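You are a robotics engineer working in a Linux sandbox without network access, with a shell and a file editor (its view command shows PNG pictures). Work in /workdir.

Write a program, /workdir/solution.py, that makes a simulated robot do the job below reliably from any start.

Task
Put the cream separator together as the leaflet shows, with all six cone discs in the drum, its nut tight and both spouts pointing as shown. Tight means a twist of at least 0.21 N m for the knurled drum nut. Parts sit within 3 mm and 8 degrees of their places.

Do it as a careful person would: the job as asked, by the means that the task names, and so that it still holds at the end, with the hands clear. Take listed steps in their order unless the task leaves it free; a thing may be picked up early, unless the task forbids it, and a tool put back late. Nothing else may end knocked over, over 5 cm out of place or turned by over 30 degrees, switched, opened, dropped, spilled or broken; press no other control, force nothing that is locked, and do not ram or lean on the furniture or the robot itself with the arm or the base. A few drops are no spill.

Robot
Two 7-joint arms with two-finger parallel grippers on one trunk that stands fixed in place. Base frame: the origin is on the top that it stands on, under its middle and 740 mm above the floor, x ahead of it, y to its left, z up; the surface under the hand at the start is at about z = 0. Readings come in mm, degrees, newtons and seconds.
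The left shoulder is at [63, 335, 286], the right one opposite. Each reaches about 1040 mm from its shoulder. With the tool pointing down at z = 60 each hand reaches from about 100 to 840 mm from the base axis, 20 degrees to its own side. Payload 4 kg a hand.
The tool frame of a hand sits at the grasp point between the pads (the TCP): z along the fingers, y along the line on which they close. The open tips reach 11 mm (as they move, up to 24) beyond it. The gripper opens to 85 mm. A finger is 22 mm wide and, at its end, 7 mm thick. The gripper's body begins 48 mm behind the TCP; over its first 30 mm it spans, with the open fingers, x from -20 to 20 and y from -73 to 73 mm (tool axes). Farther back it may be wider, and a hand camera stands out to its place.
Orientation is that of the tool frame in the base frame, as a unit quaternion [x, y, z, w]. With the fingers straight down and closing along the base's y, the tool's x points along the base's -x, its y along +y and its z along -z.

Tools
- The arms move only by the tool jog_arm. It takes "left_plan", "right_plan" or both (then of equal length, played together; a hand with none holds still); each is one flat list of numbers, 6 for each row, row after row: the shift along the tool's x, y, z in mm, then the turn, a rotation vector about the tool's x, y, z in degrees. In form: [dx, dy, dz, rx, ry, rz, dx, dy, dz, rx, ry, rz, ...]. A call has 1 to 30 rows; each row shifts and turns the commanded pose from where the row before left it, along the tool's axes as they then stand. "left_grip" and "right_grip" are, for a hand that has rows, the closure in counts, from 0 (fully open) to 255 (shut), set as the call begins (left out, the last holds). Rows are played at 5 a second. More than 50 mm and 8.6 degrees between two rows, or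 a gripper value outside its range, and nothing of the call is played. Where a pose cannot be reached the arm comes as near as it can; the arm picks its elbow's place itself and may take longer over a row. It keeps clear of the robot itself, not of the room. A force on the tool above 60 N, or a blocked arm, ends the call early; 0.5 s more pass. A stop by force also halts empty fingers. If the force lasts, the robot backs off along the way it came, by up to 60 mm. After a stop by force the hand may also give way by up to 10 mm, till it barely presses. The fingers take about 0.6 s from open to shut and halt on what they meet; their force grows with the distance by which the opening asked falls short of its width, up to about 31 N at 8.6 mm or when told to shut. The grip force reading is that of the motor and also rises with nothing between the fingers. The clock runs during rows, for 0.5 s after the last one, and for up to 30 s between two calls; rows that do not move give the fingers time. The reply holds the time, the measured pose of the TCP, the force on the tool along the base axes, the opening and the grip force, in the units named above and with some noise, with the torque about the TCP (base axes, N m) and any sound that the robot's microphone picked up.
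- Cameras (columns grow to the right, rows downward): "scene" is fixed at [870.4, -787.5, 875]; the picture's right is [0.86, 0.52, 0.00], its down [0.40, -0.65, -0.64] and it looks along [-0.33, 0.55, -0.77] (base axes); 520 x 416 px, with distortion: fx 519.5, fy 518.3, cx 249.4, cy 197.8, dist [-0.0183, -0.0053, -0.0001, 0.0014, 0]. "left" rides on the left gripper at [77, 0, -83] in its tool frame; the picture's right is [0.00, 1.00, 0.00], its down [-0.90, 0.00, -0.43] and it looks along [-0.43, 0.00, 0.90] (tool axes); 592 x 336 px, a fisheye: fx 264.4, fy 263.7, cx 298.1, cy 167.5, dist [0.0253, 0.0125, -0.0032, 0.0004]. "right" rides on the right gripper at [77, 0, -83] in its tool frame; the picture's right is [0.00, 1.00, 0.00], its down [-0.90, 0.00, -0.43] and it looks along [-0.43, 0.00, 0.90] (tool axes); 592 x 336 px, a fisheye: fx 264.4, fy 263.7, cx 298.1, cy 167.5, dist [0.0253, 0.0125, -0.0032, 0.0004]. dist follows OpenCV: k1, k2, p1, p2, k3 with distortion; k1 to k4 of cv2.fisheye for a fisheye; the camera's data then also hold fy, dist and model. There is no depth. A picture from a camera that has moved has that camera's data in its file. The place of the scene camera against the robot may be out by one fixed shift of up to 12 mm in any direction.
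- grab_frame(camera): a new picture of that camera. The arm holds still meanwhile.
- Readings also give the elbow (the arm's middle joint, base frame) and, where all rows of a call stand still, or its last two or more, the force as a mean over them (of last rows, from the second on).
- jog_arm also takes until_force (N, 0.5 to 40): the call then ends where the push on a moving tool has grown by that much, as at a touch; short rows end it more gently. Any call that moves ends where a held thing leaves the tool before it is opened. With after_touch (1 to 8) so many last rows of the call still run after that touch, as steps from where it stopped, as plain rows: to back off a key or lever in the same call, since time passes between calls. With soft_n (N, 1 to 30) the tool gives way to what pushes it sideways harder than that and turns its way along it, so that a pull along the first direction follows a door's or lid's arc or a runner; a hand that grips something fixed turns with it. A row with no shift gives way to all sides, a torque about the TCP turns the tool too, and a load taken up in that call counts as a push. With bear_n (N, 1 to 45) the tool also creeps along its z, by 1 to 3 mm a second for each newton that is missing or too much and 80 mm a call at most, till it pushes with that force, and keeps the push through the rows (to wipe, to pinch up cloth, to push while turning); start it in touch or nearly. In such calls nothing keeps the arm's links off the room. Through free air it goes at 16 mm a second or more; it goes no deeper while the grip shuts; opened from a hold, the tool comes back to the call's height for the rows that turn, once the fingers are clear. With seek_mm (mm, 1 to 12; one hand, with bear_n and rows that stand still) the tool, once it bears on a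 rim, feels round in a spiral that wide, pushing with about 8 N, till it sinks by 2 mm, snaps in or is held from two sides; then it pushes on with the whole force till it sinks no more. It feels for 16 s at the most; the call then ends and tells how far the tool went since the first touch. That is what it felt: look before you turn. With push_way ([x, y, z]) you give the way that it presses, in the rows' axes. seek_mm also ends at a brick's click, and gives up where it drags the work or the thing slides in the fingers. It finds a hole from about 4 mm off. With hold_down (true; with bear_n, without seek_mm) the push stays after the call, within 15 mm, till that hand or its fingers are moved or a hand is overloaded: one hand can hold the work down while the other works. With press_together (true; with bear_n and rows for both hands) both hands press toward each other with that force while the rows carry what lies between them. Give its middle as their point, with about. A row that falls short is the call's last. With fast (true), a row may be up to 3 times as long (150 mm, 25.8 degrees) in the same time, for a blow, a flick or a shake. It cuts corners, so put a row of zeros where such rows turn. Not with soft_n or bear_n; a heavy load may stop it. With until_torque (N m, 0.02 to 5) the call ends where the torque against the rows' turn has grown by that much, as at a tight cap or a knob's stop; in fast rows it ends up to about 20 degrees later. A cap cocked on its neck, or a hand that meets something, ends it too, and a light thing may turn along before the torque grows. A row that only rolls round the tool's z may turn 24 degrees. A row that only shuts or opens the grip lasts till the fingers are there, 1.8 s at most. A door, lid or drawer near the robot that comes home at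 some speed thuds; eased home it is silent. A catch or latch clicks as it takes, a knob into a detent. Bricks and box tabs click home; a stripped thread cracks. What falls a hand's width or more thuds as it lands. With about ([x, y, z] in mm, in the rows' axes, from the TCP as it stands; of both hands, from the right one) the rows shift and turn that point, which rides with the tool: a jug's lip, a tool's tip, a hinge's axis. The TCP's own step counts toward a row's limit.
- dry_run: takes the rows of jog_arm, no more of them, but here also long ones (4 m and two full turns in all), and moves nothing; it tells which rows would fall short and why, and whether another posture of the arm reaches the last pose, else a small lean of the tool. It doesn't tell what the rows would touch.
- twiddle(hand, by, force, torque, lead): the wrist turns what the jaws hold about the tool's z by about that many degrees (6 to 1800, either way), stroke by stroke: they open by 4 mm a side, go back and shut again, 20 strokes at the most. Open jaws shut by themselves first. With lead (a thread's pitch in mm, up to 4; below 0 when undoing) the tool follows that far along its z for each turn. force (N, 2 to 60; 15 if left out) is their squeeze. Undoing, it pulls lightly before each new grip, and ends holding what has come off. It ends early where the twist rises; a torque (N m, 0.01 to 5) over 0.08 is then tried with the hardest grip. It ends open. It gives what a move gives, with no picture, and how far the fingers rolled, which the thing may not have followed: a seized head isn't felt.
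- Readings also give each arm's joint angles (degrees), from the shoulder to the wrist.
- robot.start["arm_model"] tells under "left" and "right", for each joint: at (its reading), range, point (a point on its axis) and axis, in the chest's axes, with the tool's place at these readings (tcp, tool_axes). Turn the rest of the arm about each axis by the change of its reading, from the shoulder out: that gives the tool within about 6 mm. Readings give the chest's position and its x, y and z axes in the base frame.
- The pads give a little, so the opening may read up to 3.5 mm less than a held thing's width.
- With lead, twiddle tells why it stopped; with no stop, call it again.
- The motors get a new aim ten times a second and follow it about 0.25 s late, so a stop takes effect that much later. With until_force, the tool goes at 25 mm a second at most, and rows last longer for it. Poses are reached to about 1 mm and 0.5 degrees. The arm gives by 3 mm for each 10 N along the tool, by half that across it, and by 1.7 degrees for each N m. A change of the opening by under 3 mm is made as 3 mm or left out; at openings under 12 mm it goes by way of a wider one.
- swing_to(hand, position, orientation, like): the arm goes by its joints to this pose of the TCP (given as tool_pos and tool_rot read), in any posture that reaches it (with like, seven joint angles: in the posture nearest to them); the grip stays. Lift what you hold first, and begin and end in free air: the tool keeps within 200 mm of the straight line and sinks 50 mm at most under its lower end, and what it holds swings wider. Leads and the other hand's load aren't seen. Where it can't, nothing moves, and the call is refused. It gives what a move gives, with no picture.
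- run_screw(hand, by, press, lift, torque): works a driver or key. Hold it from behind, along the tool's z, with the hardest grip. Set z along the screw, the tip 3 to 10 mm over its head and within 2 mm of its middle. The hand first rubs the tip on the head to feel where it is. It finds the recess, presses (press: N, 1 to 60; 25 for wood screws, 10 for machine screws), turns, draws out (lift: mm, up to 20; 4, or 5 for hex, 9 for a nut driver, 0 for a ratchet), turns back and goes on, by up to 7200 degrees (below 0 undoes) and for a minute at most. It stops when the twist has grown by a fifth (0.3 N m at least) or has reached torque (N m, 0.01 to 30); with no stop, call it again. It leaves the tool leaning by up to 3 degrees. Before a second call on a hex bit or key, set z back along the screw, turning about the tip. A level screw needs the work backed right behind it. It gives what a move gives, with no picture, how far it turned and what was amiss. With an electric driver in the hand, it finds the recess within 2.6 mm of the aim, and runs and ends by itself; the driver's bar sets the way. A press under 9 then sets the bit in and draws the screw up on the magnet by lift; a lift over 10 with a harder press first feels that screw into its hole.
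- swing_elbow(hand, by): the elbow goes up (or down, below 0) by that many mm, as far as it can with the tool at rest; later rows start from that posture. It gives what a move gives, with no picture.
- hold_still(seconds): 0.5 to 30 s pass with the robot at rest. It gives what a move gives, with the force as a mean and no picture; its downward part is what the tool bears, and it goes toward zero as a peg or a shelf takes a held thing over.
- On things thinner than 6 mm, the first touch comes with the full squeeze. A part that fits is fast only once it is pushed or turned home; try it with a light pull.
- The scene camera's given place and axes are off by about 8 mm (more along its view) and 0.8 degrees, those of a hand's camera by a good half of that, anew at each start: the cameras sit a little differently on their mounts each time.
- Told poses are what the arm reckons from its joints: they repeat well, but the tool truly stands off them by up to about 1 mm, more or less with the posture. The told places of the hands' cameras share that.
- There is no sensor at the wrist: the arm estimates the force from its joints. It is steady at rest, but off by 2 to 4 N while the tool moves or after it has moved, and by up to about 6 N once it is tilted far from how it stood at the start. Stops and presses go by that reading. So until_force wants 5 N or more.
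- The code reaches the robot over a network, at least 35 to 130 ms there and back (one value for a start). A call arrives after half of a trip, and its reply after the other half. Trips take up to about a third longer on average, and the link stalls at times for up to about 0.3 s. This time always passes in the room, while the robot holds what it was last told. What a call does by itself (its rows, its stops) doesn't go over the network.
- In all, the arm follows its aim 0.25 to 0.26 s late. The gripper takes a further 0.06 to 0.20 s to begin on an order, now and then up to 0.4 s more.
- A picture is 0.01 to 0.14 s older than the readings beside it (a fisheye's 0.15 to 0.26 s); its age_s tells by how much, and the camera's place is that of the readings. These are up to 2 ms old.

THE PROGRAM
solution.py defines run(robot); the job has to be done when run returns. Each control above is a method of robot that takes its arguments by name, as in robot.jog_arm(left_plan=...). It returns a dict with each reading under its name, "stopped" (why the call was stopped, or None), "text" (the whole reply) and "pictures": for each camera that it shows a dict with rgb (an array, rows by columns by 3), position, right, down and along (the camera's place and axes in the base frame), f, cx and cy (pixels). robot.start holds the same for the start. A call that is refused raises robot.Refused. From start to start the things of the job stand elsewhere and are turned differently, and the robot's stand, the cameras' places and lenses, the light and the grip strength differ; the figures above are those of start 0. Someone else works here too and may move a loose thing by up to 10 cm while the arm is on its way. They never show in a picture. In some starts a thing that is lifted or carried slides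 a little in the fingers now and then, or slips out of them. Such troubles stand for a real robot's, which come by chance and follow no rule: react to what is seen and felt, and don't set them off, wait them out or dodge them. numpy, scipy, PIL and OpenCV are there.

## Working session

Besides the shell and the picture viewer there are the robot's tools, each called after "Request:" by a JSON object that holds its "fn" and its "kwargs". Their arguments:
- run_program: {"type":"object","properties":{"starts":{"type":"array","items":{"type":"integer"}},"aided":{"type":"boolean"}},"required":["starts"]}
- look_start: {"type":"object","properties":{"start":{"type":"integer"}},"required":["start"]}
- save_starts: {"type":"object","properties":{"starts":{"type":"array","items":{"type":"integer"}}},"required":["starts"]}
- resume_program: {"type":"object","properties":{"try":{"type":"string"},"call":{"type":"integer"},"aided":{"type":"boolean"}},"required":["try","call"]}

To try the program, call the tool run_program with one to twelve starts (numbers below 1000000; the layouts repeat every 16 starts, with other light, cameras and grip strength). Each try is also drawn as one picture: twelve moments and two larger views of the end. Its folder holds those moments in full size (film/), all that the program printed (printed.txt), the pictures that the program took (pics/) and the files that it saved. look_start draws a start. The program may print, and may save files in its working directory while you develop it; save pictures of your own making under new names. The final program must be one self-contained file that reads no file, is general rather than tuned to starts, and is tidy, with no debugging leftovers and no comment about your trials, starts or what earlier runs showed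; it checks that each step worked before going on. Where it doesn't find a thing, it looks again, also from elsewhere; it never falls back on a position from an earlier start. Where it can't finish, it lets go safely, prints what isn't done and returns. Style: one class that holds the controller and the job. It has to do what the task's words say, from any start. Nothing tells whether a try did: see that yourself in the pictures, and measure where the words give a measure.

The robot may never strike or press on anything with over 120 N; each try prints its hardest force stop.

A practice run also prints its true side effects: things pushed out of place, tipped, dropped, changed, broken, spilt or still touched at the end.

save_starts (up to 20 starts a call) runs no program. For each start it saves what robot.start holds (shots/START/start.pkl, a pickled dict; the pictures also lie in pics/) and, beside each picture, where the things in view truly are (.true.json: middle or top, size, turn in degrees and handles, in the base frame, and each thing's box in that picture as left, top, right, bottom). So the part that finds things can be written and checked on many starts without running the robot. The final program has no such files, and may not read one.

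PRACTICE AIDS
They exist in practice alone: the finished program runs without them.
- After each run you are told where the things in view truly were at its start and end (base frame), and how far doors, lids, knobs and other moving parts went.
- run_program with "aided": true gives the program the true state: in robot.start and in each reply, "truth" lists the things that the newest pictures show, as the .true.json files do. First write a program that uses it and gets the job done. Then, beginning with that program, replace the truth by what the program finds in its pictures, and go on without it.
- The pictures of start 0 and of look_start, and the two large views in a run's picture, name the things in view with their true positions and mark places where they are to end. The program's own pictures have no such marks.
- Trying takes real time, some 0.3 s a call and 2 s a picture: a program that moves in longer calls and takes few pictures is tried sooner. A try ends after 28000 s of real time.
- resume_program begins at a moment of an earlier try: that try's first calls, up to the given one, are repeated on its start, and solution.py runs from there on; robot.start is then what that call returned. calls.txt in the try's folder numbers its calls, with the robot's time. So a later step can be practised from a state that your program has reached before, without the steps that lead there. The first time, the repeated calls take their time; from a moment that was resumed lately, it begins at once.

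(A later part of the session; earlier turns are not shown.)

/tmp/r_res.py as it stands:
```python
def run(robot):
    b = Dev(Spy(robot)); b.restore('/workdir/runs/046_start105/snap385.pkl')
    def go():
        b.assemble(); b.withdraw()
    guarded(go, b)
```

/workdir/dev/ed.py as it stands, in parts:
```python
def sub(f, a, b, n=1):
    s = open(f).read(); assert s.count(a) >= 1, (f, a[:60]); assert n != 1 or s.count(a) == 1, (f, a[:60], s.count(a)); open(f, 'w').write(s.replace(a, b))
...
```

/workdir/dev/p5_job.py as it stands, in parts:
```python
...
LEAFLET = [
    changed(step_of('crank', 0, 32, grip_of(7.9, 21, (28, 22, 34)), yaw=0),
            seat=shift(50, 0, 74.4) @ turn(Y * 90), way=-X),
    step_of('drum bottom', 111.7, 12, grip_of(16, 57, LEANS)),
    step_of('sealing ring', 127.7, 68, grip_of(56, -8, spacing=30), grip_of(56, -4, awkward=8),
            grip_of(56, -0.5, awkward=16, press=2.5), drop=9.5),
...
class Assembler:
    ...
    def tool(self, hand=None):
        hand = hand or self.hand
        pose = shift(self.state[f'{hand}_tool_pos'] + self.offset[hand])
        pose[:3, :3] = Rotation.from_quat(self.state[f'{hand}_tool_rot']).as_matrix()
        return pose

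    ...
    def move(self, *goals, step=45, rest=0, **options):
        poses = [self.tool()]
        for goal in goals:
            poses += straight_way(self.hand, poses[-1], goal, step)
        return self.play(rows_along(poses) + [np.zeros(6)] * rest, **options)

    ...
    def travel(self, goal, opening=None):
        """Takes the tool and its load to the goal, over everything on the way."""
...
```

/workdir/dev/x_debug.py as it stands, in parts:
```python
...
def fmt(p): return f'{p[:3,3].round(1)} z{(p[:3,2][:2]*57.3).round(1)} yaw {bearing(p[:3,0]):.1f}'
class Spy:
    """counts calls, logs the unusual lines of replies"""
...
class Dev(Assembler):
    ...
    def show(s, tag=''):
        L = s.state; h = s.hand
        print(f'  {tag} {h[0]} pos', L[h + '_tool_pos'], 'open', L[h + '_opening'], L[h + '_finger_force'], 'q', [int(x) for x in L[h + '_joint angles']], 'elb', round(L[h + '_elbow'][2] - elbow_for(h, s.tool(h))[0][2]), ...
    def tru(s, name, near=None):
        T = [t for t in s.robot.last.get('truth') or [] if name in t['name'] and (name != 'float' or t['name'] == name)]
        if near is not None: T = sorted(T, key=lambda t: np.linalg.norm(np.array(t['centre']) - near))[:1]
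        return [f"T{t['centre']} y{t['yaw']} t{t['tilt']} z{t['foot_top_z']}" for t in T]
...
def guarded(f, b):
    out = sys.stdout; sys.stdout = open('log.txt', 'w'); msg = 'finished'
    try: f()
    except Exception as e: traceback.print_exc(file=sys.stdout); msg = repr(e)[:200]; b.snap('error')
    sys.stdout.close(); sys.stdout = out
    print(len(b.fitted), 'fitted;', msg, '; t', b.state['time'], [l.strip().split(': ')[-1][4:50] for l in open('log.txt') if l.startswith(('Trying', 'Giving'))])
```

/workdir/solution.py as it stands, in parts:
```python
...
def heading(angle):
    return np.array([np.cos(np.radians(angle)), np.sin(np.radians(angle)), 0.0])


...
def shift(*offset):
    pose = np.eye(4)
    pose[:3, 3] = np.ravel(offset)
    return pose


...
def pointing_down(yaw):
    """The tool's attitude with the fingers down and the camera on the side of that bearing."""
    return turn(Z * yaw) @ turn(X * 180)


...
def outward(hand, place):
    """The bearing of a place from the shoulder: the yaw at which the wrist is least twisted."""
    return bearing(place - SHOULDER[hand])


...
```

```bash
cd /workdir/dev; sed -n 520,900p p5_job.py
```

```text
            pose = refine(views, SHAPES[kind], level, FLAT, others, (3, 2))[0]
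        if kind == 'sealing ring':
            score *= min(0.4 + 2 * paint_match(views, SHAPES[kind], pose, others), 1)
        return pose, score - 0.6 * max(showing_through(views, SHAPES[kind], pose, others) - 0.2, 0)

    def likely_spots(self, step, place):
        """Where a lost part may be: on the machine, round the place of its loss, then all over."""
        seat, ground, done = raised(self.stand @ step.seat, step.proud), self.ground(), []
        level = apply(seat, skin_of(SHAPES[step.kind]))[:, 2].min()
        on_machine = middle_of(step.kind, seat), 36, np.full(MAP_SIZE, level)
        over_machine = norm((place - seat[:3, 3])[:2]) < 60
        if over_machine:
            yield on_machine
        for stations in (None, *TOURS):
            views = (self.tour(stations) if stations
                     else self.views_round(place, 250, (-120, 0, 120), 50))
            for lead in self.leads(views, step.kind, done):
                done.append(lead)
                yield lead, 10, ground
            if not (stations or over_machine):
                yield np.r_[place[:2], 25], 36, ground
                yield on_machine

    def hunt(self, step, place):
        """Looks for a part that may lie anyhow, till it shows clearly or there is nowhere left."""
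        pose, score = None, 0
        for spot in self.likely_spots(step, place):
            pose, score = best_of((pose, score), self.examine(step.kind, *spot))
            if score > CLEAR:
                break
        if score < SURE:
            raise LookupError(f'the {step.kind} is nowhere to be seen')
        return pose

    def retrieve(self, step):
        """Finds a lost part. One that fell onto its seat counts as let go there."""
        pose = self.hunt(step, self.lost.place)
        if self.lost.release and misfit(step, inverse(self.stand) @ pose) < step.proud + 10:
            self.released = self.lost.release
        else:
            self.things.insert(0, SimpleNamespace(kind=step.kind, pose=pose, fallen=True))
        self.lost = None

    def calibrate_hand(self, known):
        """Views the stand at three turns of the wrist, which tells how the camera is mounted.

        It also tells how far the tool is off its readings, along the axes on which the stand's
        place is known already.
        """
        foot = self.stand[:3, 3] * (1, 1, 0)
        middle, views = outward(self.hand, foot), []
        for turned in (-120, 0, 120):
            self.travel(shift(foot - 25 * heading(middle) + 195 * Z) @ pointing_down(middle + turned))
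            views.append(self.look())
        guess = nudged(views, SHAPES['stand'], self.stand, (), grid((10, 1), (10, 1), (6, 2)))
        mount, stand = calibrate(views, guess, self.mount[self.hand])
        score = min(refine([view], SHAPES['stand'], stand, [0.01] * 6, (), [2])[1]
                    for view in views)
        if score < DOUBTFUL:
            self.park()
            raise RuntimeError('the stand is not where it was')
        offset = np.clip(foot - stand[:3, 3], -6, 6) * known
        self.mount[self.hand], self.offset[self.hand] = mount, offset
        self.stand = shift(offset) @ stand
        return score

    def survey(self):
        """Finds the stand, calibrates both hands on it, then finds all the rest."""
        self.stand, self.things, self.offset = None, [], dict.fromkeys(HANDS, np.zeros(3))
        for self.hand in HANDS:
            self.unfold()
        views = self.tour(TOURS[0])

        def corrected():
            return [placed(view, shift(self.offset[view.hand]) @ view.tool, self.mount[view.hand])
                    for view in views]

        for hand in HANDS:
            self.mount[hand] = mount_from_pads([view for view in views if view.hand == hand])
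        self.stand = self.search(corrected(), 'stand')
        for hand, known in zip(HANDS, (Z, X + Y + Z)):
            self.use(hand)
            self.calibrate_hand(known)
        views = corrected()
        for kind in FIXTURES[1:] + LOOSE_PARTS:
            pose = self.search(views, kind)
            for name, offset in ON_RACK if kind == 'full rack' else [(kind, np.eye(4))]:
                self.remember(name, pose @ offset)

    def locate(self, thing):
        """Measures a part from close by; tells how far it is from where it was thought to be."""
        views, shape, others = [self.look()], SHAPES[thing.kind], self.bodies(thing, BOARDS)
        turns = np.outer(range(-12, 13, 3) if thing.kind == 'crank' else [0], Z)
        offsets = grid(*[(5 if thing.fallen else 12, 1)] * 2, (0, 1))
        guess = nudged(views, shape, thing.pose, others, offsets, turns)
        if thing.fallen:
            pose, score = rated(views, shape, guess, FLAT, others)
        else:
            pose, score = best_fit(views, thing.kind, [guess], self.ground(), others)
            if 'spout' in thing.kind and score > SURE:
                pose, score = aimed(views, thing.kind, pose, others)
        if score < (DOUBTFUL if thing.fallen else SURE):
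            self.mislay(thing)
            raise RuntimeError(f'the {thing.kind} is no longer where it was')
        before, thing.pose = thing.pose, pose
        return gap(shape, before, pose)

    def mislay(self, thing):
        self.forget(thing)
        self.lose(thing.pose)

    def sight_machine(self, view, others):
        """Measures the stand, which is loose, and tells how well it shows: 0 if it does not."""
        whole = merged((shape, inverse(self.stand) @ pose) for shape, pose in self.machine())
        on_table, yaws = raised(self.stand, -self.stand[2, 3]), np.outer(range(-9, 10, 3), Z)

        def fitted(guess, across, up, yaw, reaches=(3, 2, 2)):
            spread = (across, across, up, 0.02, 0.02, yaw)
            return refine([view], whole, guess, spread, others, reaches)

        pose, score = fitted(on_table, 1, 0.3, 0.5, (3, 2))
        if lean_of(view.tool) > STEEPEST:
            # Seen from the side, it also shows by how much the arm mistakes its own height.
            guess = nudged([view], whole, on_table, others, grid((4, 1), (4, 1), (5, 1)), toll=TOLL)
            moved, shown = fitted(guess, 1.5, 2, 0.5)
            if shown > score + 0.05:
                pose, score = moved, shown
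        for extents, good in (([16], 0.42), ([110, 16], 0.33)):
            if score < good:
                guess = on_table
                for extent in extents:
                    offsets = grid(*[(extent, 1 + extent // 100)] * 2, (0, 1))
                    guess = nudged([view], whole, guess, others, offsets, yaws)
                moved, shown = fitted(guess, 2, 0.3, 4)
                if shown > max(score, 0.4):
                    pose, score = moved, shown
        if score < DOUBTFUL:
            return 0
        self.stand = pose
        return score

    def find_machine(self):
        """Measures the stand with the hand that is empty."""
        self.park()
        with self.other_hand():
            for turned in (0, -70, 70):
                if self.sight_machine(self.view_of_stand(turned), []) > 0.4:
                    return self.park()
            self.park()
        raise RuntimeError('the stand is not where it was')

    def view_of_stand(self, turned):
        yaw = outward(self.hand, self.stand[:3, 3]) + turned
        return self.view_from(self.hand, shift(self.stand[:3, 3]) @ pointing_down(yaw))

    def sight_load(self, view, swivel):
        """Measures how the part sits between the fingers, and tells how well it shows."""
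        kind, others = self.load.kind, self.bodies(without=BOARDS)
        pads = view.tool @ shift(0, 0, tip_reach(self.load.grip.width) - 5)
        shape, before = SHAPES[kind], view.tool @ self.load.held
        spread, axes, pinch = (2, 1, 1, 1, swivel, min(swivel, 1)), pads[:3, :3].T, pads[:3, 3]
        pose, score = refine([view], shape, before, spread, others, (4, 2, 2), pads)
        tilted = grid((2, 1), (1, 1), (2, 1)), grid((9, 3), (2 * swivel, 3), (6, 3))
        slid = grid((14, 1), (0, 1), (14, 1)), grid((0, 1), (8 * swivel, 4), (0, 1))
        bar = score + (0.06 if score > SURE else 0.03)
        for offsets, turns in [] if score > CLEAR else [tilted] if score > SURE else [tilted, slid]:
            guess = nudged([view], shape, before, others, offsets @ axes, turns @ axes, pinch, TOLL)
            fit = refine([view], shape, guess, spread, others, (3, 2, 2), pads)
            worth = fit[1] - TOLL * norm(apply(fit[0] @ inverse(before), pinch) - pinch)
            if worth > bar:
                (pose, score), bar = fit, worth
        if score < 0.28:
            self.load.unseen += 1
            self.load.gone |= kind == 'sealing ring'
            raise RuntimeError(f'the {kind} does not show between the fingers')
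        if 'spout' in kind:
            turned, shown = aimed([view], kind, pose, others)
            pose = turned if shown > SURE else pose
        self.load.held = inverse(view.tool) @ pose
        return score

    def sight_offered(self, thing, views):
        """Measures a part that is held out, in views of both hands."""
        shape, (offering, taking) = SHAPES[thing.kind], views
        others = [*self.machine(), *offering.hand_bodies, *taking.hand_bodies]
        guess = nudged(views, shape, thing.pose, others, grid(*[(4.5, 1.5)] * 3))
        pose, score = refine(views, shape, guess, (3, 3, 3, 4, 4, 4), others, (4, 3, 2))
        if score < DOUBTFUL:
            raise RuntimeError(f'the {thing.kind} does not show to the other hand')
        thing.pose = pose
        return score

    def sight_seated(self, step, height=0):
        """Measures a part that was let go at its seat; in doubt, looks from elsewhere too."""
        shape, spread, views = SHAPES[step.kind], (1, 1, 2, 2, 2, 4), []
        for turned in (None, -50, 50):
            at_hand = turned is None and norm((self.tool() - self.stand)[:2, 3]) < 150
            views.append(self.look() if at_hand else self.view_of_stand(turned or 0))
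            self.sight_machine(views[-1], [(shape, raised(self.stand @ step.seat, height))])
            seat, others = raised(self.stand @ step.seat, height), self.machine()
            pose, score = refine(views, shape, seat, spread, others, (4, 3, 2), seat)
            if score < 0.48:
                offsets = grid((3, 1), (3, 1), (7, 1)) + (6 - height / 2) * Z
                tilts = grid((8, 2), (8, 2), (0, 1))
                guess = nudged(views, shape, seat, others, offsets, tilts, toll=TOLL)
                askew, shown = refine(views, shape, guess, spread, others, (3, 2, 2), guess)
                if shown - TOLL * norm((askew - seat)[:3, 3]) > score:
                    pose, score = askew, shown
            if 'spout' in step.kind and score > 0.4:
                pose, score = aimed(views, step.kind, pose, others)
            off = misfit(step, inverse(self.stand) @ raised(pose, -height))
            if score > 0.4 and (off < step.leeway + height / 2 or len(views) > 1):
                return pose
        self.lose(self.stand, self.released)
        raise RuntimeError(f'the {step.kind} does not show in its place')

    # ------------------------------------------------------------------ picking up

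    def way_in(self, step):
        return self.stand[:3, :3] @ step.way

    def seat_for(self, step, held, yaw, before=0):
        """The tool's pose that puts a part held like this on its seat, or so far before it."""
        tool = self.stand @ step.seat @ inverse(held)
        if step.round:
            tool = turn(Z * (yaw - bearing(tool[:3, 0])), self.stand[:3, 3]) @ tool
        return shift(-self.way_in(step) * before) @ tool

    def yaw_at_stand(self, hand, step, grip, held, heights):
        """The wrist's yaw that suits a part held like this best at the stand, and its merit."""
        middle, points, options = outward(hand, self.stand[:3, 3]), hand_points(grip.width), []
        if not grip.to_seat:
            return NO_WAY, middle
        top = max(apply(pose, skin_of(shape))[:, 2].max() for shape, pose in self.machine()[-2:])
        over = max(step.entry, (top - step.seat[2, 3]) * -step.way[2]) + 22
        for turned in range(-135, 136, 15) if step.round else [0]:
            poses = [self.seat_for(step, held, middle + turned, before) for before in (0, over)]
            spare = min(min(slack(hand, pose), headroom(heights, pose, points), 10)
                        for pose in poses)
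            options.append((spare - abs(turned) / 60 if spare >= 0 else NO_WAY, middle + turned))
        return max(options)

    def judge(self, step, thing=None):
        """A function that tells how well a grasp of a part suits a hand at the stand."""
        heights, merits = height_map(self.bodies(thing)[len(self.machine()):], 6), {}

        def merit_at_stand(hand, grip, grasp):
            held = inverse(grasp)
            key = (hand, grip.to_seat, *(held[:, 2:] if step.round else held).round(2).ravel())
            if key not in merits:
                merits[key] = self.yaw_at_stand(hand, step, grip, held, heights)[0]
            return merits[key]

        return merit_at_stand

    def plans(self, step, thing):
        """Each hand, grasp and opening of the fingers with which a part can be picked up."""
        posts = [(SHAPES[other.kind], other.pose) for other in self.things if other.kind in POSTS
                 and norm((other.pose - thing.pose)[:2, 3]) > 8]
        around = self.bodies(thing, POSTS) + posts
        maps = [height_map(around, margin) for margin in (2, 6, 12)]
        skin = apply(thing.pose, skin_of(SHAPES[thing.kind]))
        merit_at_stand = self.judge(step, thing)
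        options = [*grasps(step), *(rescue_grasps(step.kind, thing.pose) if thing.fallen else ())]
        for hand, play, (grip, grasp, way, awkward) in itertools.product(HANDS, (18, 9), options):
            tool, up, wide = thing.pose @ grasp, thing.pose[:3, :3] @ way, opened(grip, play)
            if (up[2] < 0.2 or lean_of(tool) > STEEPEST or slack(hand, tool) < 0
                    or lean_of(tool) > 35 and twist(hand, tool) > 110):
                continue
            points = np.vstack([hand_points(wide), hand_points(grip.width)])
            depth = (skin @ up).max() - (apply(tool, points) @ up).min()
            above = shift(up * max(depth + 22, 32)) @ tool
            ease = min(min(slack(hand, pose), arm_room(maps[0], hand, pose) / 2)
                       for pose in (tool, above))
            room = sum(headroom(heights, tool, points) + grip.press > 0.5
                       and headroom(heights, above, points) > 0.5 for heights in maps)
            if ease < 0 or not room:
                continue
            yaw, at_stand = bearing(tool[:3, 0]), merit_at_stand(hand, grip, grasp)
            repeats = sum(old.hand == hand and abs(wrap(old.yaw - yaw)) < 25 for old in self.tried)
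            merit = (at_stand + min(ease, 10) + 8 * room + play / 2 - 0.7 * awkward - 3 * repeats
                     - abs(wrap(yaw - outward(hand, tool[:3, 3]))) / 40 + 0.5 * (hand == self.hand))
            yield SimpleNamespace(merit=merit, hand=hand, grip=grip, grasp=grasp, wide=wide,
                                  yaw=yaw, direct=at_stand > NO_WAY, back=inverse(tool) @ above)

    def plan(self, step, thing):
        """The best of the plans; for a fallen part, one that lets the other hand take over."""
        plans = sorted(self.plans(step, thing), key=lambda plan: -plan.merit)
        heights, sorts = height_map(self.bodies(), 16), {}
        for plan in plans:
            sort = (plan.hand, plan.grip.width, plan.grip.tips, *(4 * plan.grasp[2, :3]).round())
            above = thing.pose @ plan.grasp @ plan.back
            if sort not in sorts and can_get_to(plan.hand, above, heights):
                sorts[sort] = plan
                if (plan.direct or plan.grip in step.grips
                        or self.meeting(step, plan.hand, plan.grip, inverse(plan.grasp))):
                    return plan
        return next(iter(sorts.values() or ([] if thing.fallen else plans)), None)

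    def meeting(self, step, giver, held_by, held):
        """A plan for the other hand to take a part that is held so, with the part's pose for it."""
        hand, skin, plans = OTHER[giver], skin_of(SHAPES[step.kind])[::3], []
        merit_at_stand, heights = self.judge(step), height_map(self.bodies(), 30)
        for play, (grip, grasp, _, awkward) in itertools.product((18, 9), grasps(step)):
            wide = opened(grip, play)
            if wide > grip.width + 8 and angle_between((held @ grasp)[:3, 2], Z) > 70:
                merit = merit_at_stand(hand, grip, grasp) + play - 0.7 * awkward
                plans.append(SimpleNamespace(merit=merit, hand=hand, grip=grip, grasp=grasp,
                                             wide=wide, back=shift(0, 0, -60)))
        found = []
        for plan in sorted(plans, key=lambda plan: -plan.merit):
            if len(found) > 8 or found and plan.merit < found[0].merit - 30:
                break
            if not (fouls(plan.wide, apply(inverse(plan.grasp), skin))
                    or hands_clash(held @ plan.grasp, held_by.width, (plan.wide, plan.grip.width))):
                tools = {giver: inverse(held), hand: plan.grasp}
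                poses = [(pose, ease) for pose, ease in meeting_poses(step.kind, tools)
                         if all(headroom(heights, pose @ tool, hand_points(85)) > 30
                                for tool in tools.values())]
                if poses:
                    plan.pose, ease = best_of(*poses)
                    plan.merit += ease
                    found.append(plan)
        return max(found, key=lambda plan: plan.merit, default=None)

    def ways_to_drag(self, thing):
        """Fingertips' poses on a part and ways from there, with how crowded it is at the end."""
        shape, points = SHAPES[thing.kind], hand_points(0)
        middle = middle_of(thing.kind, thing.pose)
        skin, top = apply(thing.pose, skin_of(shape)[::3]), height_map([(shape, thing.pose)], 4)
        bare, near, far = (height_map(self.bodies(thing), margin) for margin in (0, 4, 40))
        lowest = min(headroom(bare, np.eye(4), skin), 0) - 3
        for hand, direction, lean in itertools.product(HANDS, range(0, 360, 20), (0, 15, 30)):
            way = heading(direction)
            attitude = turn(np.cross(Z, way) * lean) @ pointing_down(outward(hand, middle))
            tool = shift(middle) @ attitude
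            tool = raised(tool, -headroom(top, tool, points))
            if all(slack(hand, step @ tool) > 0 and headroom(near, step @ tool, points) > -2
                   and headroom(bare, step, skin) > lowest
                   for step in (shift(way * length) for length in range(0, DRAG + 1, 10))):
                outlying = norm((middle + DRAG * way - (500, -100, 0)) * (1, 0.3, 0)) / 8
                yield far[cells_of(skin + DRAG * way)].mean() + outlying + lean / 5, hand, tool, way

    def drag(self, thing):
        """Draws a part that no hand can take toward the open table."""
        levels = apply(thing.pose, skin_of(SHAPES[thing.kind]))[:, 2]
        heights = height_map(self.bodies(), 16)
        for _, hand, tool, way in sorted(self.ways_to_drag(thing), key=lambda option: option[0]):
            if levels.min() < 40 and can_get_to(hand, raised(tool, 12), heights):
                self.use(hand)
                self.travel(raised(tool, 12), 0)
                self.push(raised(tool, -np.ptp(levels)), -Z, 6)
                stroke = [shift(way * length) @ self.tool() for length in range(0, DRAG + 1, 5)]
                self.bear_down(4, rows_along(stroke))
                self.move(raised(self.tool(), levels.max() + 50 - self.tool()[2, 3]), step=25)
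                return

    def approach(self, step):
        """Brings a hand before the part and measures it; gives the part and the plan for it."""
        thing = self.known(step.kind)
        for _ in range(3):
            plan = self.plan(step, thing)
            if plan is None:
                if thing.fallen:
                    self.drag(thing)
                self.mislay(thing)
                break
            self.tried.append(plan)
            self.use(plan.hand)
            self.travel(thing.pose @ plan.grasp @ plan.back, plan.wide)
            if self.locate(thing) < 5:
                return thing, plan
        raise RuntimeError(f'no hand can take the {step.kind} as it lies')

    def close_on(self, thing, plan):
        """Moves the open fingers round a part and shuts them; gives the load that this makes."""
        tool = thing.pose @ plan.grasp
        above = tool @ plan.back
        self.move(above, step=20)
        if self.push(tool, unit((tool - above)[:3, 3]), 10) > 4:
            self.move(above, step=20)
```

```bash
cd /workdir/dev; sed -n 900,1400p p5_job.py
```

```text
            self.move(above, step=20)
            raise RuntimeError(f'the fingers met something on their way to the {thing.kind}')
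        self.settle(tool)
        if thing.kind == 'sealing ring':
            self.pinch_lightly(55.6)
        else:
            self.set_fingers(0)
        if not self.holds(plan.grip):
            self.set_fingers(plan.wide)
            self.move(above, step=20)
            raise RuntimeError(f'the fingers did not close on the {thing.kind}')
        return SimpleNamespace(
            kind=thing.kind, grip=plan.grip, back=plan.back, held=inverse(self.tool()) @ thing.pose,
            source=thing, places=[], gone=False, blind=False, unseen=0, offers=0, leniency=0)

    def pick(self, step):
        thing, plan = self.approach(step)
        self.load, by_rescue = self.close_on(thing, plan), plan.grip not in step.grips
        self.forget(thing)
        if step.kind == 'sealing ring':
            self.lift_ring(step)
        way = unit(self.tool()[:3, :3] @ plan.back[:3, 3]) if thing.fallen and not by_rescue else Z
        if not self.move(shift(32 * way) @ self.tool(), step=16) or not self.carries():
            raise RuntimeError(f'the {step.kind} did not come up')
        if by_rescue:
            self.sight_load(self.look(), 4)

    def pinch_lightly(self, opening):
        """Closes on soft rubber again and again, till the motor only just feels it."""
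        for _ in range(14):
            forces = []
            for _ in range(3):
                self.set_fingers(opening)
                forces.append(self.state[f'{self.hand}_finger_force'])
            if 0.25 < np.mean(forces) < 0.8:
                return
            opening += 0.33 * np.sign(np.mean(forces) - 0.5)
            self.set_fingers(opening + 5)

    def lift_ring(self, step):
        """Lifts the ring a little; if it has slid down the pads, it is put back for a new grip."""
        low, shape = self.tool(), SHAPES[step.kind]
        self.move(raised(low, 16))
        view, others = self.look(), self.bodies(without=BOARDS)
        wanted = view.tool @ self.load.held
        guess = nudged([view], shape, raised(wanted, -8), others, grid((3, 1), (3, 1), (9, 1)))
        pose, score = refine([view], shape, guess, (2, 2, 2, 2, 2, 0.1), others, (3, 2, 2))
        sunk = (wanted - pose)[2, 3]
        if score > 0.35 and sunk < 3.5 and tilt_of(inverse(wanted) @ pose) < 8:
            return
        self.move(raised(low, np.clip(sunk + 4, 0, 16)), step=8, rest=1)
        self.things.insert(0, self.load.source)
        self.let_go()
        self.move(raised(low, 35))
        raise RuntimeError('the sealing ring slid in the fingers')

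    # ------------------------------------------------------------------ changing the grip

    def regrip(self, step):
        """Gives up a grip that is of no use at the stand: to the other hand or to the table."""
        load, plan = self.load, None
        if load.grip not in step.grips and load.offers < 3:
            load.offers += 1
            plan = self.meeting(step, self.hand, load.grip, load.held)
        if plan:
            self.hand_over(plan)
        else:
            self.set_down(step)

    def hand_over(self, plan):
        """Holds the load out; lets go only once the other hand has it."""
        self.travel(plan.pose @ inverse(self.load.held))
        self.sight_load(self.look(), 4)
        load, offering = self.load, self.tool()
        thing = SimpleNamespace(kind=load.kind, pose=offering @ load.held)
        with self.other_hand():
            self.use(self.hand)
            self.travel(stood_back(self.hand, thing.pose @ plan.grasp), plan.wide)
            self.move(thing.pose @ plan.grasp @ plan.back, step=25, rest=1)
            taking = self.look()
        self.sight_offered(thing, [self.look(), taking])
        load.held = inverse(offering) @ thing.pose
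        with self.other_hand():
            taken = self.close_on(thing, plan)
        self.let_go()
        self.hand, self.load = plan.hand, taken
        self.clear_other_hand()
        self.sight_load(self.look(), 4)

    def clear_other_hand(self):
        with self.other_hand():
            if not self.is_parked():
                tool = self.tool()
                self.move(tool @ shift(0, 0, -65), stood_back(self.hand, tool), step=20)
                self.park()

    def clear_places(self, kind, rest, margin):
        """For each bare place on the table, the nearest to the stand first, a part's poses."""
        skin, heights = apply(rest, skin_of(SHAPES[kind])[::5]), height_map(self.bodies(), margin)
        places = grid((175, 25), (500, 25), (0, 1)) + (475, -75, 0)
        for place in sorted(places, key=lambda p: norm(p - self.stand[:3, 3] + 60 * X)):
            poses = [shift(place) @ turn(Z * yaw) for yaw in range(0, 360, 20)]
            poses = [pose @ rest for pose in poses
                     if not heights[cells_of(apply(pose, skin))].any()]
            if poses and all(norm(place[:2] - old) > 70 for old in self.load.places):
                yield poses

    def place_for_load(self, step, for_good):
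        """A pose for the load on the bare table, if possible one from which it can be put on."""
        hand, held, heights = self.hand, self.load.held, height_map(self.bodies(), 8)
        points = hand_points(opened(self.load.grip))

        def ease(pose):
            tool = pose @ inverse(held)
            poses = tool, tool @ self.load.back
            room = min(*(headroom(heights, pose, points) + 1 for pose in poses),
                       arm_room(heights, hand, tool))
            return (min(*(slack(hand, pose) for pose in (*poses, raised(tool, 60))), 100 * room, 10)
                    - twist(hand, tool) * (1 + lean_of(tool) / 10) / 60)

        def leads_to_seat(pose):
            plan = self.plan(step, SimpleNamespace(kind=step.kind, pose=pose, fallen=False))
            return plan and plan.direct

        for rest, meant in ways_to_leave(self.load):
            places = itertools.chain.from_iterable(
                itertools.islice(self.clear_places(step.kind, rest, margin), 120)
                for margin in ((30, 14) if meant else (45, 25)))
            poses = (pose for pose in (max(poses, key=ease) for poses in places) if ease(pose) > 0)
            for pose in itertools.islice(poses, 40):
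                if for_good or not meant or leads_to_seat(pose):
                    return pose
        raise LookupError(f'there is no room to put the {step.kind} down')

    def set_down(self, step, for_good=False):
        """Puts the load on the table; one that may have toppled there has to be looked for."""
        pose, load = self.place_for_load(step, for_good), self.load
        load.places.append(pose[:2, 3])
        self.travel(raised(pose @ inverse(load.held), 20))
        self.push(raised(pose @ inverse(load.held), -8), -Z, 6)
        self.let_go()
        self.remember(step.kind, pose)
        self.things.insert(0, self.things.pop())
        self.move(self.tool() @ load.back, step=20, rest=1)
        if (is_tipped(pose) or load.unseen > 1) and not for_good:
            self.mislay(self.things[0])
            self.move(raised(self.tool(), 70))

    def let_go(self):
        self.set_fingers(opened(self.load.grip))
        self.load = None

    # ------------------------------------------------------------------ putting on

    def line_up(self, step, aside):
        """Brings the load just before its guide; gives the tool's pose with the load seated.

        aside: an offset across the way in, along the camera's view and square to it.
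        """
        heights = height_map(self.bodies()[len(self.machine()):], 4)
        merit, yaw = self.yaw_at_stand(self.hand, step, self.load.grip, self.load.held, heights)
        if merit == NO_WAY:
            self.regrip(step)
            raise RuntimeError(f'the {step.kind} needed another grip')

        def ready(before=step.entry + 7):
            tool = self.seat_for(step, self.load.held, yaw, before)
            square = unit(np.cross(self.way_in(step), (tool @ MOUNT)[:3, 2]))
            return shift(aside[0] * np.cross(square, self.way_in(step)) + aside[1] * square) @ tool

        if np.abs(ready() - self.tool()).max() > 6:
            self.travel(shift(-self.way_in(step) * 8) @ ready())
        for _ in range(4):
            before, view = ready(), self.look()
            self.sight_load(view, self.load.grip.swivel)
            shown = self.sight_machine(view, [(SHAPES[step.kind], view.tool @ self.load.held)])
            if not (shown or self.load.blind):
                self.find_machine()
                self.load.blind = True
                raise RuntimeError(f'the stand did not show past the {step.kind}')
            self.settle(ready())
            if gap([KNUCKLE], before, ready()) < 2.5:
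                break
        return ready(0)

    def put_on(self, step):
        """Lines the load up and slides it home, again if it catches; then lets go of it."""
        way = self.way_in(step)
        for aside in SECOND_AIMS * (2 if step.kind == 'tap' else 1):
            seated = self.line_up(step, aside)
            goal = shift(-way * (step.drop or -1.5)) @ seated
            short = self.push(goal, way, 5 if step.kind == 'crank' else 7)
            if not self.carries():
                raise RuntimeError(f'the {step.kind} left the fingers')
            if step.kind == 'crank' and 4 < short < 12:
                short = self.push(shift(way * short) @ self.tool(), way, 5)
            if step.kind == 'drum bottom' and 7 < short < 14:
                short = self.find_socket(goal)
            if short < step.proud + 5:
                self.released = SimpleNamespace(load=self.load, hand=self.hand, tool=self.tool())
                self.let_go()
                self.move(self.drawn_back(step, self.tool()), step=25, rest=1)
                return
            self.move(shift(-way * (step.entry + 7)) @ seated, step=10, rest=1)
        raise RuntimeError(f'the {step.kind} does not go home')

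    def drawn_back(self, step, tool):
        """The tool's pose with the open fingers clear of a part that they have put on."""
        return tool @ shift(0, 0, -45) if step.kind == 'crank' else raised(tool, 45)

    def find_socket(self, goal):
        """Turns the drum bottom on the spindle till its square socket drops over it."""
        axis, start = self.stand[:3, 3], self.tool()
        sense = max((1, -1), key=lambda s: slack(self.hand, turn(Z * s * 90, axis) @ start))
        for _ in range(10):
            tool = self.tool()
            self.bear_down(5, rows_along([turn(Z * sense * 2 * k, axis) @ tool for k in range(6)]))
            if (self.tool() - goal)[2, 3] < 8:
                break
        return self.push(raised(self.tool(), (goal - self.tool())[2, 3]), -Z, 7)

    def tighten(self, step):
        """Takes the nut squarely, runs it down in long strokes and tightens it to the torque."""
        grip, square, *_ = next(grasps(step))
        wide, advance = grip.width + 12, NUT_PITCH * NUT_STROKE / 360

        def hold(hand, height, turned=NUT_STROKE / 2):
            yaw = outward(hand, self.stand[:3, 3]) + turned
            return self.seat_for(step, inverse(square), yaw, height + 2)

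        self.use(self.handiest({hand: hold(hand, 45) for hand in HANDS}))
        self.travel(hold(self.hand, 45), wide)
        proud = min((self.sight_seated(step, step.proud) - step.seat)[2, 3], step.proud)
        self.move(hold(self.hand, 45), hold(self.hand, proud), step=15, rest=1, opening=wide)
        for height in np.arange(proud, 0.3, -advance):
            self.settle(hold(self.hand, height))
            self.set_fingers(0)
            turning = self.bear_down(4, rolls(NUT_STROKE), until_torque=0.5)
            self.set_fingers(wide)
            if not turning:
                break
            self.play(rolls(-NUT_STROKE))
        stops = 0
        for _ in range(5):
            self.settle(hold(self.hand, 0, 40))
            self.state = self.robot.twiddle(hand=self.hand, by=360, lead=NUT_PITCH,
                                            torque=NUT_TORQUE)
            stops += 'rose to the torque' in (self.state['stopped'] or '')
            if stops == 2:
                self.move(raised(self.tool(), 45), rest=1)
                return
        raise RuntimeError('the drum nut does not come tight')

    def stand_upright(self, step, pose):
        """Rights the tap, which has play in its socket: the fingers close along its lean."""
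        grip, square, *_ = next(grasps(step))
        proud, wide = max((pose - self.stand @ step.seat)[2, 3], 0), grip.width + 34

        def hold(hand, height):
            middle = outward(hand, self.stand[:3, 3])
            turned = wrap(2 * (bearing(pose[:3, 2]) + 90 - middle)) / 2
            return self.seat_for(step, inverse(square), middle + turned, height)

        self.use(self.handiest({hand: hold(hand, 45) for hand in HANDS}))
        self.travel(hold(self.hand, proud + 45), wide)
        self.push(hold(self.hand, proud), -Z, 7)
        self.settle(hold(self.hand, proud))
        if proud > 3:
            self.set_fingers(0)
            self.push(hold(self.hand, -1), -Z, 7)
        self.play([np.zeros(6)] * 8, grip.width + 2.5)
        self.set_fingers(wide)
        self.move(hold(self.hand, 45), step=25, rest=1)

    def centre_ring(self, step, pose):
        """Pushes the ring flush with the drum bottom's rim, with the side of the shut fingers."""
        seat = (self.stand @ step.seat)[:3, 3]
        off = (pose[:3, 3] - seat) * (1, 1, 0)
        clear = norm(off) + 6

        def beside(hand, distance, height):
            middle = outward(hand, seat)
            yaw = middle + wrap(2 * (bearing(off) - middle)) / 2
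            tips = seat + (DRUM_RADIUS + 11 + distance) * unit(off) + height * Z
            return shift(tips + tip_reach(0) * Z) @ pointing_down(yaw)

        self.use(self.handiest({hand: beside(hand, clear, -5) for hand in HANDS}))
        self.travel(beside(self.hand, clear, 40), 0)
        self.push(beside(self.hand, clear, -5), -Z, 7)
        self.push(beside(self.hand, -1, -5), -unit(off), 5)
        self.move(beside(self.hand, clear, -5), beside(self.hand, clear, 40), step=20)
        self.park()

    def correct(self, step, pose):
        """Presses down a disc, which was dropped into place, or takes any other part off again."""
        load, tool, way = self.released.load, self.released.tool, self.way_in(step)
        point, opening = Z * load.grip.tips, opened(load.grip)
        tool = shift(apply(pose, point) - apply(tool @ load.held, point)) @ tool
        self.use(self.released.hand)
        if gap([KNUCKLE], self.tool(), self.drawn_back(step, tool)) > 30:
            self.travel(self.drawn_back(step, tool))
        narrow = load.grip.width - 8
        self.move(self.drawn_back(step, tool), opening=narrow if step.drop else opening)
        self.push(tool, tool[:3, 2], 7)
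        if not step.drop:
            self.set_fingers(0)
        if step.drop or not self.holds(load.grip):
            self.set_fingers(opening)
            self.move(self.drawn_back(step, self.tool()), step=25, rest=1)
            return
        load.held, load.gone, load.unseen = inverse(self.tool()) @ pose, False, 0
        self.load, self.released = load, None
        self.move(shift(-way * (step.entry + 7)) @ self.tool(), step=10, rest=1)

    # ------------------------------------------------------------------ the steps

    def fit(self, step):
        """Does one step of the leaflet, or what is left of it, and checks it."""
        if self.lost:
            self.retrieve(step)
        if not self.released:
            if not self.load:
                self.pick(step)
            self.put_on(step)
        if step.proud:
            self.tighten(step)
        if step.kind == 'tap':
            self.state = self.robot.hold_still(seconds=TAP_ROCKS)
        pose = self.sight_seated(step)
        off = misfit(step, inverse(self.stand) @ pose)
        if off > step.leeway + self.released.load.leniency:
            self.released.load.leniency += 0.1 if step.kind == 'tap' else 0.3
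            if step.kind == 'tap':
                self.stand_upright(step, pose)
            elif step.kind == 'sealing ring':
                self.centre_ring(step, pose)
            elif not step.proud:
                self.correct(step, pose)
            raise RuntimeError(f'the {step.kind} was not quite in its place')
        if off > step.leeway:
            print(f'The {step.kind} seems to sit {off:.1f} mm off its place.')
        self.released, self.tried = None, []
        turned = bearing((inverse(self.stand @ step.seat) @ pose)[:3, 0])
        self.fitted.append(SimpleNamespace(kind=step.kind, seat=step.seat @ turn(Z * turned)))

    def recover(self, attempt):
        """After a mishap: opens fingers that lost their load, or doubts how a part lies."""
        step, load, tool = self.current_step(), self.load, self.tool()
        thing = None if load or self.released or self.lost else self.known(step.kind)
        self.clear_other_hand()
        if load and not self.carries():
            seated = self.seat_for(step, load.held, bearing(tool[:3, 0]))
            release = SimpleNamespace(load=load, hand=self.hand, tool=seated)
            can_seat = load.grip.to_seat and slack(self.hand, seated) > 0
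            self.lose(tool @ load.held, release if can_seat else None)
            self.let_go()
            self.move(within_reach(self.hand, self.drawn_back(step, tool), 12), step=25, rest=1)
        elif load and load.unseen > 2:
            self.set_down(step)
        elif thing and self.tried and attempt % (2 if thing.fallen else 4) == 0:
            self.mislay(thing)
        self.use(self.hand)

    def persist(self, action, tries):
        """Does something, and begins it anew after each mishap."""
        for attempt in range(tries):
            try:
                if attempt:
                    self.recover(attempt)
                return action()
            except (RuntimeError, ValueError, self.robot.Refused) as trouble:
                print(f'Trying again: {trouble}.')
        raise LookupError('this step failed too often')

    def withdraw(self):
        """Puts down what is still held, and takes both hands away from the machine."""
        self.clear_other_hand()
        if self.load:
            self.set_down(self.current_step(), for_good=True)
        self.park()

    def assemble(self):
        for step in LEAFLET[len(self.fitted):]:
            tries = 20 if step.kind == 'sealing ring' else 14
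            self.persist(functools.partial(self.fit, step), tries)

    def run(self):
        try:
            self.persist(self.survey, 3)
            self.assemble()
        except LookupError as trouble:
            print(f'Giving up: {trouble}.')
        try:
            self.persist(self.withdraw, 3)
        except LookupError as trouble:
            print(f'The hands are not clear: {trouble}.')
        undone = [step.kind for step in LEAFLET[len(self.fitted):]]
        print(f'Not fitted: {", ".join(undone)}.' if undone else 'The separator is put together.')


def run(robot):
    Assembler(robot).run()
```

```bash
cd /workdir/dev; cat x_debug.py r_all.py e22.py res.sh build.sh r_res.py lg.sh
```

```text
import pickle, time as _time, traceback, sys
np.set_printoptions(suppress=True, linewidth=200, precision=2)
def fmt(p): return f'{p[:3,3].round(1)} z{(p[:3,2][:2]*57.3).round(1)} yaw {bearing(p[:3,0]):.1f}'
class Spy:
    """counts calls, logs the unusual lines of replies"""
    def __init__(s, robot, n=0): s.r, s.n, s.start, s.Refused = robot, n, robot.start, robot.Refused; s.truth = {}; s.last = robot.start
    def __getattr__(s, name):
        def call(**kw):
            try: L = getattr(s.r, name)(**kw)
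            finally: s.n += 1
            s.last = L
            extra = [l for l in L['text'].split('\n') if l and not l.startswith(('left_', 'right_', 'chest', 'time', 'truth', 'hardest', 'stops so')) and 'joints allow' not in l]
            if extra and name != 'grab_frame': print(f'   ![{s.n}]', ' | '.join(extra).replace('the force on the tool changed by as much as was asked; the commanded pose now lies on the row\'s line, as far along as the tool got', 'touch')[:420])
            return L
        return call
_best_fit = best_fit
def best_fit(views, kind, *a):
    p, sc = _best_fit(views, kind, *a); print(f'  fit {kind} {sc:.2f}', fmt(p)); return p, sc
_fit_anyhow = fit_anyhow
def fit_anyhow(views, kind, place, extent, *a):
    p, sc = _fit_anyhow(views, kind, place, extent, *a); print(f'  anyhow e{extent} {sc:.2f}', middle_of(kind, p).round(), f'tilt {tilt_of(p):.0f}', flush=True); return p, sc
class Dev(Assembler):
    tag = ''
    def look(s):
        v = super().look(); L = s.robot.last; hand = s.hand
        s.pname = f'p{s.robot.n:04d}_{hand[0]}_{s.tag}'.replace(' ', '_')
        pickle.dump(dict(pic=L['pictures'][hand], hand=hand, truth=L.get('truth'), read={k: x for k, x in s.state.items() if k not in ('pictures', 'truth')}, world=s.world()), open(s.pname + '.pkl', 'wb'))
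        return v
    def world(s): return {k: x for k, x in vars(s).items() if k not in ('robot', 'state', 'view', 'fitted')} | {'count': len(s.fitted)}
    def snap(s, name):
        pickle.dump(s.world(), open(f'snap{s.robot.n}.pkl', 'wb')); print(f'== snap {s.robot.n} t={s.state["time"]} cpu={_time.process_time():.0f} {name}', flush=True)
    def restore(s, f):
        vars(s).update(pickle.load(open(f, 'rb'))); s.tried = []; s.lost = getattr(s, 'lost', None); [vars(t).setdefault('fallen', False) for t in s.things]; s.fitted = LEAFLET[:s.count]; s.robot.n = int(f.split('snap')[-1][:-4])
    def show(s, tag=''):
        L = s.state; h = s.hand
        print(f'  {tag} {h[0]} pos', L[h + '_tool_pos'], 'open', L[h + '_opening'], L[h + '_finger_force'], 'q', [int(x) for x in L[h + '_joint angles']], 'elb', round(L[h + '_elbow'][2] - elbow_for(h, s.tool(h))[0][2]), 'n', s.robot.n)
    def tru(s, name, near=None):
        T = [t for t in s.robot.last.get('truth') or [] if name in t['name'] and (name != 'float' or t['name'] == name)]
        if near is not None: T = sorted(T, key=lambda t: np.linalg.norm(np.array(t['centre']) - near))[:1]
        return [f"T{t['centre']} y{t['yaw']} t{t['tilt']} z{t['foot_top_z']}" for t in T]
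    def calibrate_hand(s, known):
        r = super().calibrate_hand(known); d = inverse(MOUNT) @ s.mount[s.hand]; print(f'  cal {s.hand} {r:.2f} offset', s.offset[s.hand], d[:3, 3], rotation_vector(d), fmt(s.stand), s.tru('stand')); return r
    def survey(s): s.tag = 'survey'; super().survey(); s.snap('survey')
    def plan(s, step, thing):
        p = super().plan(step, thing); print(*((f'  plan {p.hand} merit {p.merit:.1f} wide {p.wide:.0f} grip {p.grip.width}/{p.grip.tips} lean {lean_of(p.grasp):.0f}', fmt(thing.pose @ p.grasp)) if p else ['  NO PLAN'])); return p
    def locate(s, thing):
        try: r = super().locate(thing); print(f'  moved {r:.1f}', end=''); return r
        finally: print('  loc', s.pname, s.tru(thing.kind, thing.pose[:3, 3]))
    def pick(s, step): super().pick(step); s.show('picked')
    def unfold(s): s.show('unfold'); super().unfold(); s.show('unfolded')
    def sight_load(s, view, sw):
        a = s.load.held; r = super().sight_load(view, sw); d = s.load.held @ inverse(a)
        print(f'  held {r:.2f} d', (s.load.held - a)[:3, 3].round(1), rotation_vector(d).round(1), 'open', s.opening(), s.pname, s.tru(s.load.kind, s.tool()[:3, 3]), (view.tool @ s.load.held)[:3, 3].round(1)); return r
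    def sight_machine(s, view, others):
        b = s.stand; r = super().sight_machine(view, others); print(f'  stand {r:.2f} d', (s.stand - b)[:3, 3].round(1), f'yaw {bearing(s.stand[:3,0]):.1f}', s.tru('stand')); return r
    def push(s, goal, way, force):
        r = super().push(goal, way, force); print(f'  push short {r:.1f} off', (s.tool() - goal)[:3, 3].round(1), 'F', s.state[s.hand + '_force'], 'n', s.robot.n); return r
    def lift_ring(s, step):
        o = s.opening()
        try: super().lift_ring(step)
        finally: print('  ring', o, s.opening(), s.pname, s.tru('ring'))
    def sight_seated(s, step, height=0):
        r = super().sight_seated(step, height); seat = s.stand @ step.seat
        print(f'  check {LAST[0]:.2f}', fmt(inverse(seat) @ r), f'misfit {misfit(step, inverse(s.stand) @ r):.1f}', s.pname, s.tru(step.kind, seat[:3, 3] + 8 * Z)); return r
    def meeting(s, *a):
        p = super().meeting(*a)
        if s.load: print(*((f'  meeting {p.hand} merit {p.merit:.1f} wide {p.wide:.0f} grip {p.grip.width} lean {lean_of(p.grasp):.0f} tilts {lean_of(p.pose @ inverse(a[3])):.0f} {lean_of(p.pose @ p.grasp):.0f}',) if p else ['  NO MEETING']))
        return p
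    def sight_offered(s, thing, views):
        a = thing.pose; s.show('offered')
        with s.other_hand(): s.show('taker')
        r = super().sight_offered(thing, views); print(f'  offered {r:.2f} d', (thing.pose - a)[:3, 3].round(1), rotation_vector(thing.pose @ inverse(a)).round(1), s.pname, s.tru(thing.kind, a[:3, 3]), middle_of(thing.kind, thing.pose).round(1)); return r
    def hand_over(s, plan): super().hand_over(plan); s.show('handed')
    def examine(s, *a):
        p, sc = super().examine(*a); print(f'  examined {sc:.2f}', s.pname); return p, sc
    def drag(s, thing): print('  DRAG', len(list(s.ways_to_drag(thing)))); super().drag(thing); s.show('dragged')
    def set_fingers(s, o):
        super().set_fingers(o)
        if o == 0 and s.tag != 'drum nut': print('  shut', s.opening())
    def set_down(s, step, for_good=False): print('  SET DOWN'); super().set_down(step, for_good)
    def place_for_load(s, step, for_good):
        p = super().place_for_load(step, for_good); print('  place', fmt(p), f'tilt {tilt_of(p):.0f} tool', fmt(p @ inverse(s.load.held))); return p
    def hunt(s, step, place):
        print('  HUNT', place.round()); p = super().hunt(step, place); print('  found', fmt(p), f'tilt {tilt_of(p):.0f}', s.tru(step.kind, p[:3, 3])); return p
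    def fit(s, step):
        s.tag = step.kind; print('--', len(s.fitted), step.kind); super().fit(step); s.snap(step.kind)
    def recover(s, attempt):
        s.show('trouble'); print('   ', s.tru(s.tag, s.tool()[:3, 3])); s.snap('trouble'); super().recover(attempt)
LAST = [0]; _refine = refine
def refine(*a):
    r = _refine(*a); LAST[0] = r[1]; return r
def guarded(f, b):
    out = sys.stdout; sys.stdout = open('log.txt', 'w'); msg = 'finished'
    try: f()
    except Exception as e: traceback.print_exc(file=sys.stdout); msg = repr(e)[:200]; b.snap('error')
    sys.stdout.close(); sys.stdout = out
    print(len(b.fitted), 'fitted;', msg, '; t', b.state['time'], [l.strip().split(': ')[-1][4:50] for l in open('log.txt') if l.startswith(('Trying', 'Giving'))])
def run(robot):
    b = Dev(Spy(robot)); guarded(b.run, b)
class Dropper(Dev):
    plan_drop = None
    def drop(s, why):
        s.plan_drop = None; s.play([np.zeros(6)] * 5, min(s.opening() + 14, 85.3))
        s.load.gone = True; print('  DROP', why, s.load.kind, (s.tool() @ s.load.held)[:3, 3].round()); raise RuntimeError('the part was dropped on purpose')
    def move(s, *goals, **o):
        d = s.plan_drop
        if d and s.load and d[0] == 'carry' and o.get('step') == 49:
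            super().move(*goals[:max(1, int(np.ceil(d[1] * len(goals))))], **o); s.drop('carry')
        if d and s.load and d[0] == 'lift' and o.get('step') == 16:
            a = s.tool(); super().move(shift((goals[0] - a)[:3, 3] * d[1]) @ a, step=16); s.drop('lift')
        if d and s.load and d[0] == 'lower' and o.get('until_force') and s.load.grip.to_seat and norm((goals[0] - s.stand)[:2, 3]) < 120 and s.tool()[2, 3] > 60:
            a = s.tool(); super().move(shift((goals[0] - a)[:3, 3] * d[1] * 0.4 + s.rng.normal(0, 1.2, 3)) @ a, step=5); s.drop('lower')
        return super().move(*goals, **o)
    def fit(s, step):
        if s.current is not step:
            s.current = step; u = s.rng.uniform()
            s.plan_drop = None if step.kind in ('sealing ring', 'cone disc', 'float', 'float chamber') else ('carry', s.rng.uniform(0.1, 1.0)) if u < 0.72 else ('lift', s.rng.uniform(0.3, 1)) if u < 0.87 else ('lower', s.rng.uniform())
        super().fit(step)
    def assemble(s):
        try: super().assemble()
        except LookupError as e:
            if s.current.kind != 'crank' or s.load: raise
            print('Giving up: crank skipped', e); del LEAFLET[0]; s.lost = s.released = None; super().assemble()
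def run(robot):
    b = Dropper(Spy(robot)); b.current = None
    b.rng = np.random.default_rng(int(abs(robot.start['right_joint angles'][0] * 1000 + robot.start['pictures']['scene']['f'] * 100)))
    LEAFLET[:] = [LEAFLET[k] for k in SUBSETS[int(b.rng.integers(len(SUBSETS)))]]
    guarded(b.run, b)
SUBSETS = [(0, 1, 2, 9, 10), (11, 12, 13, 14, 15, 16)]
#!/bin/bash
# res.sh RUN SNAP : build a resume program
cd /workdir/dev; sed "s#SNAP#/workdir/runs/$1/snap$2.pkl#" r_res.py > /tmp/r_res.py; ./build.sh x_debug.py /tmp/r_res.py
#!/bin/bash
cd /workdir/dev; cat p1_geom.py p2_shapes.py p3_vision.py p3b_search.py p3c_fallen.py p4_arm.py p5_job.py "$@" > ../solution.py; python3 -c "import ast;ast.parse(open('../solution.py').read())"
def run(robot):
    b = Dev(Spy(robot)); b.restore('SNAP')
    def go():
        b.assemble(); b.withdraw()
    guarded(go, b)
#!/bin/bash
# lg.sh RUN PATTERN [max lines] : the log of those steps
awk -v p="$2" '/^-- /{on=($0 ~ p)} on' /workdir/runs/$1/log.txt | sed 's/  */ /g; s/\[ /[/g; s/ \]/]/g; s/\.0\([],]\)/\1/g' | grep -v "^ stand 0\.[5-9]\|^== snap.*trouble" | cut -c1-${4:-230} | head -${3:-40}
```

```bash
cd /workdir/dev; mkdir -p old/c15; cp p*.py x_debug.py old/c15/
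python3 - <<'E'
from ed import sub
sub('p5_job.py', """        middle, views = outward(self.hand, foot), []
        for turned in (-120, 0, 120):
            self.travel(shift(foot - 25 * heading(middle) + 195 * Z) @ pointing_down(middle + turned))
""", """        middle, views = outward(self.hand, foot), []
        over = shift(foot - 25 * heading(middle) + 195 * Z)
        for turned in (-120, 0, 120):
            self.travel(over @ pointing_down(middle + turned))
""")
E
cat > e24.py <<'E'
class Off(Dev):
    def line_up(s, step, aside):
        r = super().line_up(step, aside)
        if step.kind == 'sealing ring' and not s.done:
            s.done = True
            d = s.rng.uniform(3.5, 6) * heading(s.rng.uniform(0, 360)); print('  INJECT', d)
            s.move(shift(d) @ s.tool(), rest=1); return shift(d) @ r
        return r
    def centre_ring(s, step, pose):
        print('  CENTRE', fmt(pose), 'seat', fmt(s.stand @ step.seat), s.tru('ring'), s.tru('drum bottom')); super().centre_ring(step, pose)
    def park(s):
        s.show('parking'); super().park()
def run(robot):
    b = Off(Spy(robot)); b.done = False
    b.rng = np.random.default_rng(int(abs(robot.start['right_joint angles'][0] * 1000 + robot.start['pictures']['scene']['f'] * 100)))
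    LEAFLET[:] = [LEAFLET[k] for k in (1, 2, 3)]
    guarded(b.run, b)
E
./build.sh; awk 'length>100' ../solution.py; ./build.sh x_debug.py e24.py; cat ed.py
```

```text
def sub(f, a, b, n=1):
    s = open(f).read(); assert s.count(a) >= 1, (f, a[:60]); assert n != 1 or s.count(a) == 1, (f, a[:60], s.count(a)); open(f, 'w').write(s.replace(a, b))
def between(f, a, b, new):
    s = open(f).read(); assert s.count(a) == 1, (a, s.count(a)); i = s.index(a); j = s.index(b, i); open(f, 'w').write(s[:i] + new + s[j:])
```

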